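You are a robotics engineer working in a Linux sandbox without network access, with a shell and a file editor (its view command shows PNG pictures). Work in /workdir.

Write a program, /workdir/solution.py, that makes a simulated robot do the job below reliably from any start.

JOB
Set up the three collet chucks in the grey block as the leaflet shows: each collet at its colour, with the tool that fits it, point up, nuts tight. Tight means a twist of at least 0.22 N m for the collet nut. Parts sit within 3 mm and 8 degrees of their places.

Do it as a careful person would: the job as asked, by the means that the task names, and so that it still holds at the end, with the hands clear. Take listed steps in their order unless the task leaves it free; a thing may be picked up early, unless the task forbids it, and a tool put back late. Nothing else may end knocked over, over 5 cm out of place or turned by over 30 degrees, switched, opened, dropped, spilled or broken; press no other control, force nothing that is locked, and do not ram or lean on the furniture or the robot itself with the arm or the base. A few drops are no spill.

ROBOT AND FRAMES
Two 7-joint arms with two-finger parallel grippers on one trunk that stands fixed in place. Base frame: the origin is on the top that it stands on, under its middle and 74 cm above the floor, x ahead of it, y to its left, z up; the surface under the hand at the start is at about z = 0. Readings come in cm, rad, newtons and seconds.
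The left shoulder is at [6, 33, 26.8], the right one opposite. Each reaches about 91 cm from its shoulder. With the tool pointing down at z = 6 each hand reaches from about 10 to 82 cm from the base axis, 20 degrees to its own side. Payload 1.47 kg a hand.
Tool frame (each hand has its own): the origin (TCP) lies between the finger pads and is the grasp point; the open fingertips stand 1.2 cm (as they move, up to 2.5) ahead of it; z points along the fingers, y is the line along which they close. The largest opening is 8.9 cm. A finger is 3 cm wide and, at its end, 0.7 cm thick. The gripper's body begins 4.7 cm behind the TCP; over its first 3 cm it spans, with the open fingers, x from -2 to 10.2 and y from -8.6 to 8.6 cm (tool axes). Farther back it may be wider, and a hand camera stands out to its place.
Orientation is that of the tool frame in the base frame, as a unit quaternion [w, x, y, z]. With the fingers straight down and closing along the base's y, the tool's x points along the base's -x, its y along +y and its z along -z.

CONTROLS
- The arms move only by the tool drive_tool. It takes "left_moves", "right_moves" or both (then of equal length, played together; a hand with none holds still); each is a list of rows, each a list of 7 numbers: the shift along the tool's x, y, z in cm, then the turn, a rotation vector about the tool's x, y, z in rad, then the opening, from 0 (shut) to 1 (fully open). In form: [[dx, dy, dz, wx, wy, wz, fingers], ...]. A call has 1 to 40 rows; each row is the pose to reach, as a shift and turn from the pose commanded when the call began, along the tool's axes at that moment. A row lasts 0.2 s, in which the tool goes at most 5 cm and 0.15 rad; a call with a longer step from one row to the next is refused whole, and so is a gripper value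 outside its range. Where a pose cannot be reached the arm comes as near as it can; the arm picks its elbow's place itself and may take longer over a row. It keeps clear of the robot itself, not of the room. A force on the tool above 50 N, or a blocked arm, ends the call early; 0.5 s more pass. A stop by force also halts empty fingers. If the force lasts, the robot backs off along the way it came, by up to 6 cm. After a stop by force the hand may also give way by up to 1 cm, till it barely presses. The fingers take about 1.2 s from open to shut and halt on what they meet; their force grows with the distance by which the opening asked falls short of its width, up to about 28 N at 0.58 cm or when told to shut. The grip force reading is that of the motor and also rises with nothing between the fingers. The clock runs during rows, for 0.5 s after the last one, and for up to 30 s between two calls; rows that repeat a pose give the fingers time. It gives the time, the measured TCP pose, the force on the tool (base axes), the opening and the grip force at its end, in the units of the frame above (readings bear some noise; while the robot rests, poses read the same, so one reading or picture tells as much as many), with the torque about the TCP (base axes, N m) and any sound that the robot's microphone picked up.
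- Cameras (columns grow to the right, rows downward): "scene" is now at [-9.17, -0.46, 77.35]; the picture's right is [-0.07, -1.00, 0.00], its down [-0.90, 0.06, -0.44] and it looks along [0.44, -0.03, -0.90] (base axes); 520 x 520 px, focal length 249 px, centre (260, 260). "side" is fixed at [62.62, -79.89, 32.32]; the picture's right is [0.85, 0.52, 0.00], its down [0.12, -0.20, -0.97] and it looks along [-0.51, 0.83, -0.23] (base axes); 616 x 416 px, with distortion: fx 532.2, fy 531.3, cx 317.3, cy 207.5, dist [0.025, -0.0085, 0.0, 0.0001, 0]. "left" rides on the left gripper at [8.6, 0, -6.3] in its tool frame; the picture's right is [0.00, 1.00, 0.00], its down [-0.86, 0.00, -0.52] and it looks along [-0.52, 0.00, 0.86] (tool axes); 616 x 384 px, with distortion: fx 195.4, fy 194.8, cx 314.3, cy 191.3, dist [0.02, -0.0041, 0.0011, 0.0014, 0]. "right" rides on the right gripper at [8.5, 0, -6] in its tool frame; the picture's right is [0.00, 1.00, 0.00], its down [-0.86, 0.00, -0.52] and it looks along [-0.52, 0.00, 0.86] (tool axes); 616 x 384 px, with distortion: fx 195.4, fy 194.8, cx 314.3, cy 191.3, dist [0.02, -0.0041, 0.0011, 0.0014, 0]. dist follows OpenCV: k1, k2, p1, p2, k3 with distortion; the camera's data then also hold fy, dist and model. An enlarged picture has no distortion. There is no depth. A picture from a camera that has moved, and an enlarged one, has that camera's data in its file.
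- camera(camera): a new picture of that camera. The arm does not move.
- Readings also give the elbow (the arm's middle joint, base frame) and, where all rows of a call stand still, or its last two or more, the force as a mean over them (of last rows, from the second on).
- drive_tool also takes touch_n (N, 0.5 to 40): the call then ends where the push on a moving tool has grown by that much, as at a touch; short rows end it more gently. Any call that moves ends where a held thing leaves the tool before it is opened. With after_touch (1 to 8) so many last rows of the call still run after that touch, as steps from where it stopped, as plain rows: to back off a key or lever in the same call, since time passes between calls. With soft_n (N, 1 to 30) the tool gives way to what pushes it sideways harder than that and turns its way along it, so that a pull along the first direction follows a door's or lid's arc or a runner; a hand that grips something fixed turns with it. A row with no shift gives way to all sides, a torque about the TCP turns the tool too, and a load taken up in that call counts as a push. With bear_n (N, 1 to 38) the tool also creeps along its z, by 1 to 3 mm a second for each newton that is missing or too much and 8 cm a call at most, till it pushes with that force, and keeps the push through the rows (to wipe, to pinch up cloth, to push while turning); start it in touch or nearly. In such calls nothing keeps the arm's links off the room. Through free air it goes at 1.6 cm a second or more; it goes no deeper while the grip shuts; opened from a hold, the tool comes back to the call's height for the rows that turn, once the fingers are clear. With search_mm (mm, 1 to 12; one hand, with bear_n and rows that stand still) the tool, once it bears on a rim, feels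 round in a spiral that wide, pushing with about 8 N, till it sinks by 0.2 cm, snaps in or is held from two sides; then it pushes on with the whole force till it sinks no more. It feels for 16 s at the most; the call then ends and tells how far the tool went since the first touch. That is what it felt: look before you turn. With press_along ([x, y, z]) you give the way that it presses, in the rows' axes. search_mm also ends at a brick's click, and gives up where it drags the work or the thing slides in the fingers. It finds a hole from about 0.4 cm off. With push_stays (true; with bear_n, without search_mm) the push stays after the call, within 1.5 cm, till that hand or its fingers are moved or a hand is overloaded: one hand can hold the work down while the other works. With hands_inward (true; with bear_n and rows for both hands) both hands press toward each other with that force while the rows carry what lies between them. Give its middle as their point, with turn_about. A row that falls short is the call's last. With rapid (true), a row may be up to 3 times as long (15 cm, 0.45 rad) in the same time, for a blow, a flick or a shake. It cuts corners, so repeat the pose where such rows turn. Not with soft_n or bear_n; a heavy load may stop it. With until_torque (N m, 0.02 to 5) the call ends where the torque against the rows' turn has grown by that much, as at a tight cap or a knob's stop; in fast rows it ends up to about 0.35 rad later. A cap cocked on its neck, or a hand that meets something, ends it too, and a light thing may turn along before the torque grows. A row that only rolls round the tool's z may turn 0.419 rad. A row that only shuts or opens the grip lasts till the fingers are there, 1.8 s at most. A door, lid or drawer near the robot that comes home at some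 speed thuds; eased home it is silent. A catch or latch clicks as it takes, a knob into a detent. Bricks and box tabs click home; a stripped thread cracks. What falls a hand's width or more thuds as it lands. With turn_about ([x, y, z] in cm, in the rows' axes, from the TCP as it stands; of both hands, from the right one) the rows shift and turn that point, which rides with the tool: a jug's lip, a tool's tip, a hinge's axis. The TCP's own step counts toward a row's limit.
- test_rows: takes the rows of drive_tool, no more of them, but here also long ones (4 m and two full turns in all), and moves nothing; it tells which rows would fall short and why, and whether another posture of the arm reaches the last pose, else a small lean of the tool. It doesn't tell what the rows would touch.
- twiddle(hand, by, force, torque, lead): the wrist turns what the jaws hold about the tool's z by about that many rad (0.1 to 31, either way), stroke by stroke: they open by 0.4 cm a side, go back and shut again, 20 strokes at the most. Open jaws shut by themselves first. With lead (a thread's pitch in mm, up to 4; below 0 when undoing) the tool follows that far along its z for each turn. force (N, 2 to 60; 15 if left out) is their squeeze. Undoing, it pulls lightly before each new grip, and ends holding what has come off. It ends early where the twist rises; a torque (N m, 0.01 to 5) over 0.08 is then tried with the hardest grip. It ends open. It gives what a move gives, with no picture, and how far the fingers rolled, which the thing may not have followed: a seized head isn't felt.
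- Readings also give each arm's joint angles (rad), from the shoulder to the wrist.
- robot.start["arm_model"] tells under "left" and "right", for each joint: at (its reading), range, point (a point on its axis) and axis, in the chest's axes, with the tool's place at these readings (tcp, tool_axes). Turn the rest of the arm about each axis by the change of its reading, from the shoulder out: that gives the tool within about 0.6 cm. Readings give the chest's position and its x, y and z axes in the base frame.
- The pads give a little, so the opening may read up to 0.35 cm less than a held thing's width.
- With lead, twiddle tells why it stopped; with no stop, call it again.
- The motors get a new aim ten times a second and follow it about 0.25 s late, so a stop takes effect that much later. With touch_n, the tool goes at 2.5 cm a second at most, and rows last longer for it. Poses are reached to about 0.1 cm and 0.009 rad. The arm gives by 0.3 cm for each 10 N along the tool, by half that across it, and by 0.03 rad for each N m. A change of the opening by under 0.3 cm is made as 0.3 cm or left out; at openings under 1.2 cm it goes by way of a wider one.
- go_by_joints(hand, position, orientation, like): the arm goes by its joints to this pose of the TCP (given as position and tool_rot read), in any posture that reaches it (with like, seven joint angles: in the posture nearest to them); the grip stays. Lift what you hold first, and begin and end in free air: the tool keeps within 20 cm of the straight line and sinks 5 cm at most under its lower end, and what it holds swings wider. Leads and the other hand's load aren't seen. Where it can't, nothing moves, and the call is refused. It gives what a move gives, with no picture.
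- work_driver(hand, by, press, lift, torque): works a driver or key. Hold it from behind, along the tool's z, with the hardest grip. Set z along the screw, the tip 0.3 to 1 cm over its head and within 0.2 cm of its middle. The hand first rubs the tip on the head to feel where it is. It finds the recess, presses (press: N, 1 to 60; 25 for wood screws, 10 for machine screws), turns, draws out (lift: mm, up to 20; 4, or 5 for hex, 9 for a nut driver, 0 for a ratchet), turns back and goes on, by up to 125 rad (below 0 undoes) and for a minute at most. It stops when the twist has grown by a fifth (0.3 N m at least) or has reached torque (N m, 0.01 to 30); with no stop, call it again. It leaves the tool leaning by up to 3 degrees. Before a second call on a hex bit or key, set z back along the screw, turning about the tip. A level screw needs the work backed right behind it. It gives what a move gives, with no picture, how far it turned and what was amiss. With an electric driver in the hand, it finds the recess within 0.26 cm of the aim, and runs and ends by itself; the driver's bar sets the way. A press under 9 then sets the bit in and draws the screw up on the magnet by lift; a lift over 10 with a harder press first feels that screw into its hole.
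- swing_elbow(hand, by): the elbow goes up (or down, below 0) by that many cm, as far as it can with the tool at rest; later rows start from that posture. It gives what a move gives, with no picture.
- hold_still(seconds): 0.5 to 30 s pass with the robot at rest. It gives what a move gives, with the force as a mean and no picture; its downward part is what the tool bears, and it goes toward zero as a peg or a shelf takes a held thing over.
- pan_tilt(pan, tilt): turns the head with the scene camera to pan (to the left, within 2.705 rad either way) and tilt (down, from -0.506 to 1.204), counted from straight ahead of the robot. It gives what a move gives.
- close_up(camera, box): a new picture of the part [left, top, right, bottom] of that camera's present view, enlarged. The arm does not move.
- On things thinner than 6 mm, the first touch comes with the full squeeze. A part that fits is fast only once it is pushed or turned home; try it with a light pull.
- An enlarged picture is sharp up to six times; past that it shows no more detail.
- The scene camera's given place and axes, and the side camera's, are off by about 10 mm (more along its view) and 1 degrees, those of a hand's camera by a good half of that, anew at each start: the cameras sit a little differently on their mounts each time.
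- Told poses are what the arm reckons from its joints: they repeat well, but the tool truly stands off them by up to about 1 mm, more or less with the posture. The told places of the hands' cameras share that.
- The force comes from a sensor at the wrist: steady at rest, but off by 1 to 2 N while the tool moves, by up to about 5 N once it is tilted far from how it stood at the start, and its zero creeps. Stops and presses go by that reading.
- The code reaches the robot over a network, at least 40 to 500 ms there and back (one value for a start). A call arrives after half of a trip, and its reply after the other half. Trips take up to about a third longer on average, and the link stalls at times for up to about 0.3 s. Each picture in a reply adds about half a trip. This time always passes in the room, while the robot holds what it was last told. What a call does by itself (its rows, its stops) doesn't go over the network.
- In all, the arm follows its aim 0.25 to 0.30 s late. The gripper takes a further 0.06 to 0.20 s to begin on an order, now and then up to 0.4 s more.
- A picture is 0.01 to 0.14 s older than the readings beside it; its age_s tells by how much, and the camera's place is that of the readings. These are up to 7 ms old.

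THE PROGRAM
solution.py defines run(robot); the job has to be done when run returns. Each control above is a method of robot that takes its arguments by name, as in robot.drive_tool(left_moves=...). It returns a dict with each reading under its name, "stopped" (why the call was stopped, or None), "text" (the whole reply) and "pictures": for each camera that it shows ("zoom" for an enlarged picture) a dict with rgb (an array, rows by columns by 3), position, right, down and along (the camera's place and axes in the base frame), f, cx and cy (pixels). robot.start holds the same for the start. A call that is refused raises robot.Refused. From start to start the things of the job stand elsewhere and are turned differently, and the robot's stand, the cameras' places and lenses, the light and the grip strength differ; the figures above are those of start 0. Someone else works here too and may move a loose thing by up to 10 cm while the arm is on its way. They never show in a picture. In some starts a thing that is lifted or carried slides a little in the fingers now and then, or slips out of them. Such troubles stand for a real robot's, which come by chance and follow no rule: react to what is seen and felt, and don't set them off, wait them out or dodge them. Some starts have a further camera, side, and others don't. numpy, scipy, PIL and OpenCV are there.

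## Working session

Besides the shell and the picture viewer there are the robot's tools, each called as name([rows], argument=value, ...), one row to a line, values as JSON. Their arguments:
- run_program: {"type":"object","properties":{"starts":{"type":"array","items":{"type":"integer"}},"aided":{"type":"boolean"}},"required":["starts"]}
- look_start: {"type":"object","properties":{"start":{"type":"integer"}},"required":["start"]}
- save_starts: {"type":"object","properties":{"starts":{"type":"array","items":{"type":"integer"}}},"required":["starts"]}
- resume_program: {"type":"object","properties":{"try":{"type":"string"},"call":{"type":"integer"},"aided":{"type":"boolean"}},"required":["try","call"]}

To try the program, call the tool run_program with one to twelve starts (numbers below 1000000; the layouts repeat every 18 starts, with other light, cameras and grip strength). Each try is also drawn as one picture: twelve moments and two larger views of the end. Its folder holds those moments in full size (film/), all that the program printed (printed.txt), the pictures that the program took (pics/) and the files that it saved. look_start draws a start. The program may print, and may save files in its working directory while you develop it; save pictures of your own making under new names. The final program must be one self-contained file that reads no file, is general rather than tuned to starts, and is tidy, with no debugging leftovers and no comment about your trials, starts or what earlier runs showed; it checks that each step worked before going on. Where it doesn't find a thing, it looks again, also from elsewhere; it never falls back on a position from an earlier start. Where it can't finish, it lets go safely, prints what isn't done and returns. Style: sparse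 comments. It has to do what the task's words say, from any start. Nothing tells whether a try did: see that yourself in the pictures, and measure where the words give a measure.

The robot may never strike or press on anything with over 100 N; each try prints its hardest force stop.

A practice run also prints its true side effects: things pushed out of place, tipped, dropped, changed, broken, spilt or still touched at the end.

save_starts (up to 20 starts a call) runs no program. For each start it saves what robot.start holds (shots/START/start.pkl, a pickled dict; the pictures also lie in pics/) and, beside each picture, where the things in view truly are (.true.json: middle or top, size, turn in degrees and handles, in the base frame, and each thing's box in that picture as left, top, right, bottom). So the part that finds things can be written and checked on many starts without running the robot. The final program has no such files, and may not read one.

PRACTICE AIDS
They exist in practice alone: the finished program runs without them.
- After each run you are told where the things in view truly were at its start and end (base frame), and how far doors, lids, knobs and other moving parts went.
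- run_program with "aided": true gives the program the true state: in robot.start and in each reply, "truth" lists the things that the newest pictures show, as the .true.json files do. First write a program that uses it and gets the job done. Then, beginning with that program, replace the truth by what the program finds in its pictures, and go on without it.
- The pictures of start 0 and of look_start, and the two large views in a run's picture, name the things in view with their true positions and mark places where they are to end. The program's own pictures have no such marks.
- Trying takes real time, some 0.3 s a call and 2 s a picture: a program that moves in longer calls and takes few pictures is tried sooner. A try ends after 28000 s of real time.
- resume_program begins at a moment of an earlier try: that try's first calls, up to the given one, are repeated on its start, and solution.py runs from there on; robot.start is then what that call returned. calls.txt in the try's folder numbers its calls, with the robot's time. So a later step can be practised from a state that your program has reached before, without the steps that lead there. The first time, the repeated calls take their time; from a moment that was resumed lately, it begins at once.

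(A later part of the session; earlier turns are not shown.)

run_program(starts=[219,255,273,291,241,259,277,238,245,240,250,244], aided=true)

```text
start 219: the program ran to its end; ended at 1478 s after 447 calls; force stops 0; side effects: none; picture: runs/040_start219/film.png
truly, at the start (base frame, cm): collet chuck middle [13.0, -1.0, 4.8], turned -78.0 degrees; red collet middle [10.4, -43.0, 1.7], turned -157.0 degrees; gold drill middle [41.1, -53.5, 4.9], turned -84.0 degrees; collet chuck middle [43.3, -5.3, 4.8], turned 174.0 degrees; blue collet middle [2.4, -60.3, 1.7], turned 170.0 degrees; silver reamer middle [41.6, -58.2, 4.9], turned -84.0 degrees; collet chuck middle [39.1, -22.6, 4.8], turned 92.0 degrees; yellow collet middle [17.1, -41.1, 1.7], turned -111.0 degrees; black tap middle [40.6, -48.7, 4.9], turned -84.0 degrees; collet nut middle [29.7, -37.3, 1.0], turned -92.0 degrees; collet nut middle [33.3, -57.8, 1.0], turned 2.0 degrees; collet nut middle [38.7, -66.2, 1.0], turned -124.0 degrees; chuck carrier block middle [25.5, -1.0, 2.7], turned -90.0 degrees
truly, at the end (base frame, cm): collet chuck middle [22.0, -22.5, 5.4], turned -92.0 degrees; red collet middle [22.0, -22.5, 9.5], turned -89.0 degrees; gold drill middle [22.0, -22.5, 11.0], turned -47.0 degrees; collet chuck middle [22.0, -30.0, 5.4], turned -92.0 degrees; blue collet middle [22.1, -30.0, 9.5], turned -2.0 degrees; silver reamer middle [22.1, -30.0, 11.0], turned -25.0 degrees; collet chuck middle [22.0, -37.5, 5.4], turned -92.0 degrees; yellow collet middle [22.0, -37.5, 9.5], turned -30.0 degrees; black tap middle [22.0, -37.4, 11.0], turned -75.0 degrees; collet nut middle [22.0, -22.5, 10.6], turned -64.0 degrees; collet nut middle [22.0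, -30.0, 10.6], turned 163.0 degrees; collet nut middle [22.0, -37.4, 10.6], turned -86.0 degrees
red: the chuck slipped out of the fingers
blue: the chuck has to be taken anew for the blue place
blue: the chuck has to be taken anew for the blue place
blue: the chuck stands too high
blue: the chuck stands too high
yellow: the chuck slipped out of the fingers
yellow: the chuck stands too high
yellow: the fingers did not close on the yellow collet
blue: the silver reamer slipped out of the fingers
All three chucks are set up.

start 255: the program ran to its end; ended at 1072 s after 294 calls; force stops 0; side effects: none; picture: runs/040_start255/film.png
truly, at the start (base frame, cm): collet chuck middle [13.0, -1.0, 4.8], turned -78.0 degrees; red collet middle [10.4, -43.0, 1.7], turned -157.0 degrees; gold drill middle [41.1, -53.5, 4.9], turned -84.0 degrees; collet chuck middle [43.3, -5.3, 4.8], turned 174.0 degrees; blue collet middle [2.4, -60.3, 1.7], turned 170.0 degrees; silver reamer middle [41.6, -58.3, 4.9], turned -84.0 degrees; collet chuck middle [39.1, -22.6, 4.8], turned 92.0 degrees; yellow collet middle [17.1, -41.1, 1.7], turned -111.0 degrees; black tap middle [40.6, -48.7, 4.9], turned -84.0 degrees; collet nut middle [29.7, -37.3, 1.0], turned -92.0 degrees; collet nut middle [33.3, -57.9, 1.0], turned 2.0 degrees; collet nut middle [38.7, -66.2, 1.0], turned -124.0 degrees; chuck carrier block middle [25.5, -1.0, 2.7], turned -90.0 degrees; collet chuck leaflet middle [57.4, -37.8, 13.3], turned -86.0 degrees
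truly, at the end (base frame, cm): collet chuck middle [22.0, -30.0, 5.4], turned -92.0 degrees; red collet middle [22.1, -22.5, 9.5], turned -91.0 degrees; gold drill middle [22.1, -22.5, 11.0], turned -61.0 degrees; collet chuck middle [22.0, -37.5, 5.4], turned -92.0 degrees; blue collet middle [22.1, -30.0, 9.5], turned -32.0 degrees; silver reamer middle [22.1, -30.0, 11.0], turned -84.0 degrees; collet chuck middle [22.0, -22.5, 5.4], turned 89.0 degrees; yellow collet middle [22.0, -37.5, 9.5], turned -60.0 degrees; black tap middle [22.0, -37.5, 11.0], turned -90.0 degrees; collet nut middle [22.0, -22.5, 10.6], turned -47.0 degrees; collet nut middle [22.0, -30.0, 10.6], turned -2.0 degrees; collet nut middle [22.0, -37.5, 10.6], turned -90.0 degrees
All three chucks are set up.

start 273: the program ran to its end; ended at 1059 s after 301 calls; force stops 0; side effects: none; picture: runs/040_start273/film.png
truly, at the start (base frame, cm): collet chuck middle [13.0, -1.0, 4.8], turned -78.0 degrees; red collet middle [10.4, -43.0, 1.7], turned -157.0 degrees; gold drill middle [41.1, -53.5, 4.9], turned -84.0 degrees; collet chuck middle [43.3, -5.3, 4.8], turned 174.0 degrees; blue collet middle [2.4, -60.3, 1.7], turned 170.0 degrees; silver reamer middle [41.6, -58.3, 4.9], turned -84.0 degrees; collet chuck middle [39.1, -22.6, 4.8], turned 92.0 degrees; yellow collet middle [17.1, -41.1, 1.7], turned -111.0 degrees; black tap middle [40.6, -48.7, 4.9], turned -84.0 degrees; collet nut middle [29.7, -37.3, 1.0], turned -92.0 degrees; collet nut middle [33.3, -57.9, 1.0], turned 2.0 degrees; collet nut middle [38.7, -66.2, 1.0], turned -124.0 degrees; chuck carrier block middle [25.5, -1.0, 2.7], turned -90.0 degrees
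truly, at the end (base frame, cm): collet chuck middle [22.0, -30.0, 5.4], turned -92.0 degrees; red collet middle [21.9, -22.4, 9.5], turned -92.0 degrees; gold drill middle [21.9, -22.4, 11.0], turned -47.0 degrees; collet chuck middle [22.0, -37.5, 5.4], turned 88.0 degrees; blue collet middle [22.0, -30.0, 9.5], turned -11.0 degrees; silver reamer middle [22.0, -29.9, 11.0], turned -63.0 degrees; collet chuck middle [22.0, -22.5, 5.4], turned 88.0 degrees; yellow collet middle [22.1, -37.5, 9.5], turned -67.0 degrees; black tap middle [22.1, -37.5, 11.0], turned -97.0 degrees; collet nut middle [22.0, -22.5, 10.6], turned -61.0 degrees; collet nut middle [22.0, -30.0, 10.6], turned 75.0 degrees; collet nut middle [22.0, -37.5, 10.6], turned -44.0 degrees
yellow: the nut slipped out of the fingers
All three chucks are set up.

start 291: the program ran to its end; ended at 1079 s after 304 calls; force stops 0; side effects: none; picture: runs/040_start291/film.png
truly, at the start (base frame, cm): collet chuck middle [13.0, -1.0, 4.8], turned -78.0 degrees; red collet middle [10.4, -43.0, 1.7], turned -157.0 degrees; gold drill middle [41.1, -53.5, 4.9], turned -84.0 degrees; collet chuck middle [43.3, -5.3, 4.8], turned 174.0 degrees; blue collet middle [2.4, -60.3, 1.7], turned 170.0 degrees; silver reamer middle [41.6, -58.3, 4.9], turned -84.0 degrees; collet chuck middle [39.1, -22.6, 4.8], turned 92.0 degrees; yellow collet middle [17.1, -41.1, 1.7], turned -111.0 degrees; black tap middle [40.6, -48.7, 4.9], turned -84.0 degrees; collet nut middle [29.7, -37.3, 1.0], turned -92.0 degrees; collet nut middle [33.3, -57.9, 1.0], turned 2.0 degrees; collet nut middle [38.7, -66.2, 1.0], turned -124.0 degrees; chuck carrier block middle [25.5, -1.0, 2.7], turned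 -90.0 degrees; collet chuck leaflet middle [57.4, -37.8, 13.3], turned -86.0 degrees
truly, at the end (base frame, cm): collet chuck middle [22.0, -30.0, 5.4], turned -92.0 degrees; red collet middle [22.0, -22.5, 9.5], turned -89.0 degrees; gold drill middle [22.0, -22.5, 11.0], turned -47.0 degrees; collet chuck middle [22.0, -37.5, 5.4], turned 88.0 degrees; blue collet middle [22.0, -30.0, 9.5], turned -11.0 degrees; silver reamer middle [22.1, -30.0, 11.0], turned -79.0 degrees; collet chuck middle [22.0, -22.5, 5.4], turned 88.0 degrees; yellow collet middle [22.0, -37.5, 9.5], turned -44.0 degrees; black tap middle [22.0, -37.6, 11.0], turned -83.0 degrees; collet nut middle [22.0, -22.4, 10.6], turned -61.0 degrees; collet nut middle [22.0, -37.5, 10.6], turned 40.0 degrees; collet nut middle [22.0, -30.0, 10.6], turned -138.0 degrees
blue: the nut is not where it was
All three chucks are set up.

start 241: the program ran to its end; ended at 947 s after 318 calls; force stops 0; side effects: none; picture: runs/040_start241/film.png
truly, at the start (base frame, cm): collet chuck middle [37.6, 27.7, 4.8], turned 177.0 degrees; red collet middle [7.1, -24.9, 1.7], turned -93.0 degrees; gold drill middle [39.5, -39.2, 4.9], turned -101.0 degrees; collet chuck middle [32.1, 6.2, 4.8], turned -87.0 degrees; blue collet middle [18.5, -41.8, 1.7], turned 134.0 degrees; silver reamer middle [38.5, -43.9, 4.9], turned -101.0 degrees; collet chuck middle [18.7, 8.4, 2.2], turned -98.0 degrees; yellow collet middle [18.3, -33.4, 1.7], turned -15.0 degrees; black tap middle [40.4, -34.5, 4.9], turned -101.0 degrees; collet nut middle [33.1, -24.3, 1.0], turned 175.0 degrees; collet nut middle [26.4, -31.6, 1.0], turned 99.0 degrees; collet nut middle [33.0, -54.7,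 1.0], turned 42.0 degrees; chuck carrier block middle [25.5, 19.0, 2.7], turned -90.0 degrees; collet chuck leaflet middle [58.0, -7.7, 13.3], turned -92.0 degrees; drill block middle [39.5, -39.2, 1.5], turned -101.0 degrees
truly, at the end (base frame, cm): collet chuck middle [22.0, -17.5, 5.4], turned 88.0 degrees; red collet middle [22.0, -2.5, 9.5], turned -177.0 degrees; gold drill middle [22.0, -2.4, 11.0], turned -52.0 degrees; collet chuck middle [22.0, -10.0, 5.4], turned -92.0 degrees; blue collet middle [22.0, -10.0, 9.5], turned -139.0 degrees; silver reamer middle [22.0, -10.0, 11.0], turned -46.0 degrees; collet chuck middle [22.0, -2.5, 5.4], turned -92.0 degrees; yellow collet middle [22.0, -17.5, 9.5], turned 6.0 degrees; black tap middle [22.0, -17.6, 11.0], turned -61.0 degrees; collet nut middle [22.0, -2.5, 10.6], turned -173.0 degrees; collet nut middle [22.0, -10.0, 10.6], turned 131.0 degrees; collet nut middle [22.0, -17.5, 10.6], turned 85.0 degrees
red: the chuck stands too high
blue: the blue collet is not where it was
All three chucks are set up.

start 259: the program ran to its end; ended at 1066 s after 312 calls; force stops 0; side effects: none; picture: runs/040_start259/film.png
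truly, at the start (base frame, cm): collet chuck middle [37.6, 27.7, 4.8], turned 177.0 degrees; red collet middle [7.1, -24.9, 1.7], turned -93.0 degrees; gold drill middle [39.5, -39.2, 4.9], turned -101.0 degrees; collet chuck middle [32.1, 6.2, 4.8], turned -87.0 degrees; blue collet middle [18.5, -41.8, 1.7], turned 134.0 degrees; silver reamer middle [38.5, -43.9, 4.9], turned -101.0 degrees; collet chuck middle [18.7, 8.4, 2.2], turned -98.0 degrees; yellow collet middle [18.3, -33.4, 1.7], turned -15.0 degrees; black tap middle [40.4, -34.5, 4.9], turned -101.0 degrees; collet nut middle [33.1, -24.3, 1.0], turned 175.0 degrees; collet nut middle [26.4, -31.6, 1.0], turned 99.0 degrees; collet nut middle [33.0, -54.7, 1.0], turned 42.0 degrees; chuck carrier block middle [25.5, 19.0, 2.7], turned -90.0 degrees; collet chuck leaflet middle [58.0, -7.7, 13.3], turned -92.0 degrees; drill block middle [39.5, -39.2, 1.5], turned -101.0 degrees
truly, at the end (base frame, cm): collet chuck middle [22.0, -17.5, 5.4], turned 89.0 degrees; red collet middle [22.0, -2.5, 9.5], turned -152.0 degrees; gold drill middle [22.0, -2.5, 11.0], turned -49.0 degrees; collet chuck middle [22.0, -10.0, 5.4], turned -92.0 degrees; blue collet middle [22.0, -10.0, 9.5], turned -167.0 degrees; silver reamer middle [22.0, -10.0, 11.0], turned -51.0 degrees; collet chuck middle [22.0, -2.5, 5.4], turned 88.0 degrees; yellow collet middle [22.1, -17.5, 9.5], turned -5.0 degrees; black tap middle [22.1, -17.5, 11.0], turned -62.0 degrees; collet nut middle [22.0, -2.5, 10.6], turned -170.0 degrees; collet nut middle [22.0, -10.0, 10.6], turned 124.0 degrees; collet nut middle [22.0, -17.4, 10.6], turned 95.0 degrees
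red: the chuck stands too high
All three chucks are set up.

start 277: the program ran to its end; ended at 926 s after 302 calls; force stops 0; side effects: none; picture: runs/040_start277/film.png
truly, at the start (base frame, cm): collet chuck middle [37.6, 27.7, 4.8], turned 177.0 degrees; red collet middle [7.1, -24.9, 1.7], turned -93.0 degrees; gold drill middle [39.4, -39.2, 4.9], turned -101.0 degrees; collet chuck middle [32.1, 6.2, 4.8], turned -87.0 degrees; blue collet middle [18.5, -41.9, 1.7], turned 134.0 degrees; silver reamer middle [38.5, -43.9, 4.9], turned -101.0 degrees; collet chuck middle [18.7, 8.4, 2.2], turned -98.0 degrees; yellow collet middle [18.2, -33.4, 1.7], turned -15.0 degrees; black tap middle [40.4, -34.5, 4.9], turned -101.0 degrees; collet nut middle [33.0, -24.3, 1.0], turned 175.0 degrees; collet nut middle [26.4, -31.7, 1.0], turned 99.0 degrees; collet nut middle [33.0, -54.7, 1.0], turned 42.0 degrees; collet chuck leaflet middle [58.0, -7.7, 13.3], turned -92.0 degrees; chuck carrier block middle [25.5, 19.0, 2.7], turned -90.0 degrees; drill block middle [39.4, -39.2, 1.5], turned -101.0 degrees
truly, at the end (base frame, cm): collet chuck middle [22.0, -17.5, 5.4], turned -92.0 degrees; gold drill middle [22.0, -2.6, 11.0], turned -47.0 degrees; collet chuck middle [22.0, -10.0, 5.4], turned -92.0 degrees; blue collet middle [22.0, -10.1, 9.5], turned -153.0 degrees; silver reamer middle [22.0, -10.1, 11.0], turned -41.0 degrees; collet chuck middle [22.0, -2.5, 5.4], turned 88.0 degrees; yellow collet middle [22.0, -17.4, 9.5], turned 12.0 degrees; black tap middle [22.0, -17.4, 11.0], turned -64.0 degrees; collet nut middle [22.0, -2.5, 10.6], turned -164.0 degrees; collet nut middle [22.0, -10.0, 10.6], turned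 130.0 degrees; collet nut middle [22.0, -17.4, 10.6], turned 84.0 degrees
All three chucks are set up.

start 238: the program ran to its end; ended at 889 s after 290 calls; force stops 0; side effects: none; picture: runs/040_start238/film.png
truly, at the start (base frame, cm): collet chuck middle [47.1, 5.4, 4.8], turned 158.0 degrees; red collet middle [13.0, -49.7, 1.7], turned -122.0 degrees; gold drill middle [44.3, -54.2, 4.9], turned -103.0 degrees; collet chuck middle [28.6, 5.1, 2.2], turned -72.0 degrees; blue collet middle [35.0, -56.5, 1.7], turned 89.0 degrees; silver reamer middle [43.2, -58.9, 4.9], turned -103.0 degrees; collet chuck middle [26.4, -4.9, 2.2], turned 56.0 degrees; yellow collet middle [34.8, -41.6, 1.7], turned 64.0 degrees; black tap middle [45.3, -49.5, 4.9], turned -103.0 degrees; collet nut middle [17.5, -39.9, 1.0], turned -19.0 degrees; collet nut middle [31.9, -50.6, 1.0], turned -83.0 degrees; collet nut middle [40.4, -66.3, 1.0], turned -118.0 degrees; chuck carrier block middle [17.9, 7.5, 2.7], turned -68.0 degrees; collet chuck leaflet middle [57.6, -23.9, 13.3], turned -92.0 degrees
truly, at the end (base frame, cm): collet chuck middle [27.0, -32.5, 5.4], turned -92.0 degrees; red collet middle [27.0, -17.5, 9.5], turned -49.0 degrees; gold drill middle [27.0, -17.5, 11.0], turned -47.0 degrees; collet chuck middle [27.0, -25.0, 5.4], turned -92.0 degrees; blue collet middle [27.0, -24.9, 9.5], turned 130.0 degrees; silver reamer middle [27.0, -24.9, 11.0], turned -47.0 degrees; collet chuck middle [27.0, -17.5, 5.4], turned 88.0 degrees; yellow collet middle [27.0, -32.5, 9.5], turned 139.0 degrees; black tap middle [27.0, -32.5, 11.0], turned -77.0 degrees; collet nut middle [27.0, -17.5, 10.6], turned 9.0 degrees; collet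 nut middle [27.0, -24.9, 10.6], turned -70.0 degrees; collet nut middle [27.0, -32.5, 10.6], turned -106.0 degrees
All three chucks are set up.

start 245: the program ran to its end; ended at 1003 s after 342 calls; force stops 0; side effects: none; picture: runs/040_start245/film.png
truly, at the start (base frame, cm): collet chuck middle [18.0, 24.3, 2.2], turned -102.0 degrees; red collet middle [21.5, -41.3, 1.7], turned -81.0 degrees; gold drill middle [38.4, -29.7, 4.9], turned -97.0 degrees; collet chuck middle [36.0, 14.2, 4.8], turned 6.0 degrees; blue collet middle [26.7, -47.4, 1.7], turned 83.0 degrees; silver reamer middle [37.8, -34.5, 4.9], turned -97.0 degrees; collet chuck middle [37.4, 0.7, 2.2], turned -45.0 degrees; yellow collet middle [15.3, -22.8, 1.7], turned 50.0 degrees; black tap middle [39.0, -25.0, 4.9], turned -97.0 degrees; collet nut middle [19.4, -29.0, 1.0], turned -63.0 degrees; collet nut middle [31.4, -46.1, 1.0], turned -177.0 degrees; collet nut middle [32.6, -52.6, 1.0], turned -142.0 degrees; collet chuck leaflet middle [56.0, -21.3, 13.3], turned -83.0 degrees; drill block middle [38.4, -29.7, 1.5], turned -97.0 degrees; chuck carrier block middle [27.9, 15.5, 2.7], turned -85.0 degrees
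truly, at the end (base frame, cm): collet chuck middle [27.0, -15.0, 5.4], turned -91.0 degrees; red collet middle [27.0, -7.5, 9.5], turned -34.0 degrees; gold drill middle [27.0, -7.6, 11.0], turned -62.0 degrees; collet chuck middle [27.0, -22.5, 5.4], turned -92.0 degrees; blue collet middle [27.0, -15.1, 9.5], turned -146.0 degrees; silver reamer middle [27.0, -15.1, 11.0], turned -60.0 degrees; collet chuck middle [27.0, -7.5, 5.4], turned 88.0 degrees; yellow collet middle [27.0, -22.5, 9.5], turned 53.0 degrees; black tap middle [27.0, -22.4, 11.0], turned -76.0 degrees; collet nut middle [27.0, -7.5, 10.6], turned -49.0 degrees; collet nut middle [27.0, -15.0, 10.6], turned -132.0 degrees; collet nut middle [27.0, -22.5, 10.6], turned -110.0 degrees
red: the chuck stands too high
blue: the chuck has to be taken anew for the blue place
All three chucks are set up.

start 240: the program ran to its end; ended at 1298 s after 479 calls; force stops 0; side effects: none; picture: runs/040_start240/film.png
truly, at the start (base frame, cm): collet chuck middle [14.9, 21.7, 2.1], turned -119.0 degrees; red collet middle [17.6, -40.6, 1.7], turned 27.0 degrees; gold drill middle [36.7, -33.1, 4.9], turned -72.0 degrees; collet chuck middle [28.4, 6.3, 4.8], turned 23.0 degrees; blue collet middle [17.5, -50.2, 1.7], turned -7.0 degrees; silver reamer middle [38.2, -37.7, 4.9], turned -72.0 degrees; collet chuck middle [32.0, -7.5, 4.8], turned -98.0 degrees; yellow collet middle [4.2, -19.7, 1.7], turned 110.0 degrees; black tap middle [35.2, -28.5, 4.9], turned -72.0 degrees; collet nut middle [28.0, -32.7, 1.0], turned 98.0 degrees; collet nut middle [22.9, -40.7, 1.0], turned -6.0 degrees; collet nut middle [26.7, -52.7, 1.0], turned 160.0 degrees; drill block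 middle [36.7, -33.1, 1.5], turned -72.0 degrees; collet chuck leaflet middle [55.5, -12.3, 13.3], turned -97.0 degrees; chuck carrier block middle [15.4, 7.4, 2.7], turned -81.0 degrees
truly, at the end (base frame, cm): collet chuck middle [22.0, -12.5, 5.5], turned -89.0 degrees; red collet middle [17.6, -40.6, 1.7], turned 27.0 degrees; gold drill middle [36.7, -33.1, 4.9], turned -72.0 degrees; collet chuck middle [21.9, -27.4, 6.3], turned 150.0 degrees; blue collet middle [17.5, -50.2, 1.7], turned -7.0 degrees; silver reamer middle [38.2, -37.7, 4.9], turned -72.0 degrees; collet chuck middle [22.0, -20.0, 5.5], turned 90.0 degrees; yellow collet middle [4.2, -19.7, 1.7], turned 110.0 degrees; black tap middle [35.2, -28.5, 4.9], turned -72.0 degrees; collet nut middle [28.0, -32.7, 1.0], turned 98.0 degrees; collet nut middle [22.9, -40.7, 1.0], turned -6.0 degrees; collet nut middle [26.7, -52.7, 1.0], turned 160.0 degrees
red: a part has been moved
yellow: the chuck has to be taken anew for the yellow place
yellow: the chuck has to be taken anew for the yellow place
yellow: the chuck has to be taken anew for the yellow place
yellow: the chuck has to be taken anew for the yellow place
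yellow: the chuck has to be taken anew for the yellow place
yellow: the chuck has to be taken anew for the yellow place
yellow: the chuck has to be taken anew for the yellow place
yellow: the chuck has to be taken anew for the yellow place
yellow: the chuck has to be taken anew for the yellow place
yellow: the chuck has to be taken anew for the yellow place
yellow: the chuck has to be taken anew for the yellow place
yellow: the chuck has to be taken anew for the yellow place
yellow: the chuck has to be taken anew for the yellow place
yellow: the chuck has to be taken anew for the yellow place
yellow: the chuck has to be taken anew for the yellow place
yellow: the chuck has to be taken anew for the yellow place
yellow: the chuck has to be taken anew for the yellow place
yellow: the chuck has to be taken anew for the yellow place
yellow: the chuck has to be taken anew for the yellow place
yellow: the chuck has to be taken anew for the yellow place
yellow: the chuck stands too high
Stopped: the chuck could not be set in at yellow.
Not done: red collet at red, gold drill at red, nut at red, blue collet at blue, silver reamer at blue, nut at blue, chuck at yellow, yellow collet at yellow, black tap at yellow, nut at yellow, tightening at red, tightening at blue, tightening at yellow.

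start 250: the program ran to its end; ended at 1200 s after 396 calls; force stops 0; side effects: none; picture: runs/040_start250/film.png
truly, at the start (base frame, cm): collet chuck middle [43.6, 29.4, 4.8], turned 59.0 degrees; red collet middle [30.3, -33.5, 1.7], turned 109.0 degrees; gold drill middle [47.5, -28.1, 4.9], turned -69.0 degrees; collet chuck middle [48.3, 10.3, 4.8], turned -148.0 degrees; blue collet middle [15.1, -39.0, 1.7], turned 124.0 degrees; silver reamer middle [49.2, -32.6, 4.9], turned -69.0 degrees; collet chuck middle [26.2, 6.9, 2.3], turned -158.0 degrees; yellow collet middle [15.5, -25.9, 1.7], turned 138.0 degrees; black tap middle [45.8, -23.6, 4.9], turned -69.0 degrees; collet nut middle [17.4, -17.5, 1.0], turned -142.0 degrees; collet nut middle [30.8, -28.2, 1.0], turned -73.0 degrees; collet nut middle [35.6, -47.3, 1.0], turned -2.0 degrees; chuck carrier block middle [30.5, 19.3, 2.7], turned -90.0 degrees; collet chuck leaflet middle [64.0, -13.5, 13.3], turned -90.0 degrees; drill block middle [47.5, -28.1, 1.5], turned -69.0 degrees
truly, at the end (base frame, cm): collet chuck middle [27.0, -10.0, 5.4], turned 88.0 degrees; red collet middle [27.0, -2.5, 9.5], turned 75.0 degrees; gold drill middle [26.9, -2.5, 11.0], turned -23.0 degrees; collet chuck middle [27.0, -2.5, 5.4], turned -92.0 degrees; blue collet middle [27.0, -10.0, 9.5], turned 169.0 degrees; silver reamer middle [27.0, -10.1, 11.0], turned -43.0 degrees; collet chuck middle [27.0, -17.5, 5.4], turned 88.0 degrees; yellow collet middle [27.0, -17.5, 9.5], turned 148.0 degrees; black tap middle [27.0, -17.5, 11.0], turned -53.0 degrees; collet nut middle [27.0, -2.5, 10.6], turned -141.0 degrees; collet nut middle [27.0, -10.0, 10.6], turned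 -61.0 degrees; collet nut middle [27.0, -17.5, 10.6], turned 21.0 degrees
yellow: the chuck has to be taken anew for the yellow place
yellow: the chuck slipped out of the fingers
yellow: the chuck stands too high
yellow: the chuck stands too high
red: the red collet slipped out of the fingers
All three chucks are set up.

start 244: the program ran to its end; ended at 1014 s after 319 calls; force stops 0; side effects: none; picture: runs/040_start244/film.png
truly, at the start (base frame, cm): collet chuck middle [23.5, 40.6, 5.4], turned -82.0 degrees; red collet middle [4.9, -12.2, 1.7], turned -134.0 degrees; gold drill middle [44.2, -21.3, 4.9], turned -74.0 degrees; collet chuck middle [39.7, 25.1, 4.8], turned -105.0 degrees; blue collet middle [7.8, -20.1, 1.7], turned -74.0 degrees; silver reamer middle [45.6, -25.9, 4.9], turned -74.0 degrees; collet chuck middle [22.7, 18.6, 2.3], turned 93.0 degrees; yellow collet middle [14.3, -5.6, 1.7], turned -118.0 degrees; black tap middle [42.9, -16.7, 4.9], turned -74.0 degrees; collet nut middle [40.3, -6.8, 1.0], turned 97.0 degrees; collet nut middle [27.9, -23.3, 1.0], turned -139.0 degrees; collet nut middle [35.6, -37.1, 1.0], turned -161.0 degrees; collet chuck leaflet middle [55.7, 12.8, 13.3], turned -93.0 degrees; chuck carrier block middle [24.4, 33.9, 2.7], turned -82.0 degrees; drill block middle [44.2, -21.3, 1.5], turned -74.0 degrees
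truly, at the end (base frame, cm): collet chuck middle [27.0, 5.0, 5.4], turned -92.0 degrees; red collet middle [27.0, 12.5, 9.5], turned -105.0 degrees; gold drill middle [27.0, 12.5, 11.0], turned 4.0 degrees; collet chuck middle [27.0, 12.5, 5.4], turned -92.0 degrees; blue collet middle [27.0, 5.0, 9.5], turned -88.0 degrees; silver reamer middle [27.0, 5.0, 11.0], turned -49.0 degrees; collet chuck middle [27.0, -2.5, 5.4], turned 88.0 degrees; yellow collet middle [27.0, -2.5, 9.5], turned -112.0 degrees; black tap middle [27.0, -2.5, 11.0], turned -66.0 degrees; collet nut middle [27.0, 12.5, 10.6], turned 112.0 degrees; collet nut middle [27.0, 5.0, 10.6], turned -88.0 degrees; collet nut middle [27.0, -2.5, 10.6], turned -100.0 degrees
yellow: the nut slipped out of the fingers
All three chucks are set up.
```

```bash
cd /workdir; ls; wc -l src/*.py
```

```text
__pycache__
build.sh
cal.pkl
cb.pkl
cb.py
col.pkl
d1.py
d2.py
dbg.py
dev.py
dev_old.py
ed.py
fake.py
fing.pkl
fp.py
g1.py
g10.py
g11.py
g12.py
g13.py
g14.py
g15.py
g16.py
g2.py
g3.py
g4.py
g5.py
g6.py
g7.py
g8.py
g9.py
held.py
lg.py
lie.py
logmont.py
lst.py
m0.py
m1.py
m1b.py
m2.py
m3.py
mg.py
mg2.py
mg3.py
mgs.sh
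mont.py
mounts.pkl
mr.py
off.py
old
only_survey.py
pics
res.sh
rk.py
ro.py
rp.py
runs
s1.py
s2.py
s3.py
sab.py
sh.py
shots
solution.py
src
start0
t1.py
t2.py
t3.py
t4.py
t5.py
t6.py
t7.py
t8.py
t9.py
tb.py
v
x_base.py
x_drag.py
x_probe.py
   137 src/a_geom.py
    98 src/b_kin.py
   381 src/c_hand.py
   159 src/d_see.py
   139 src/e_shapes.py
   254 src/f_fit.py
   251 src/g_world.py
   679 src/h_job.py
  2098 total
```

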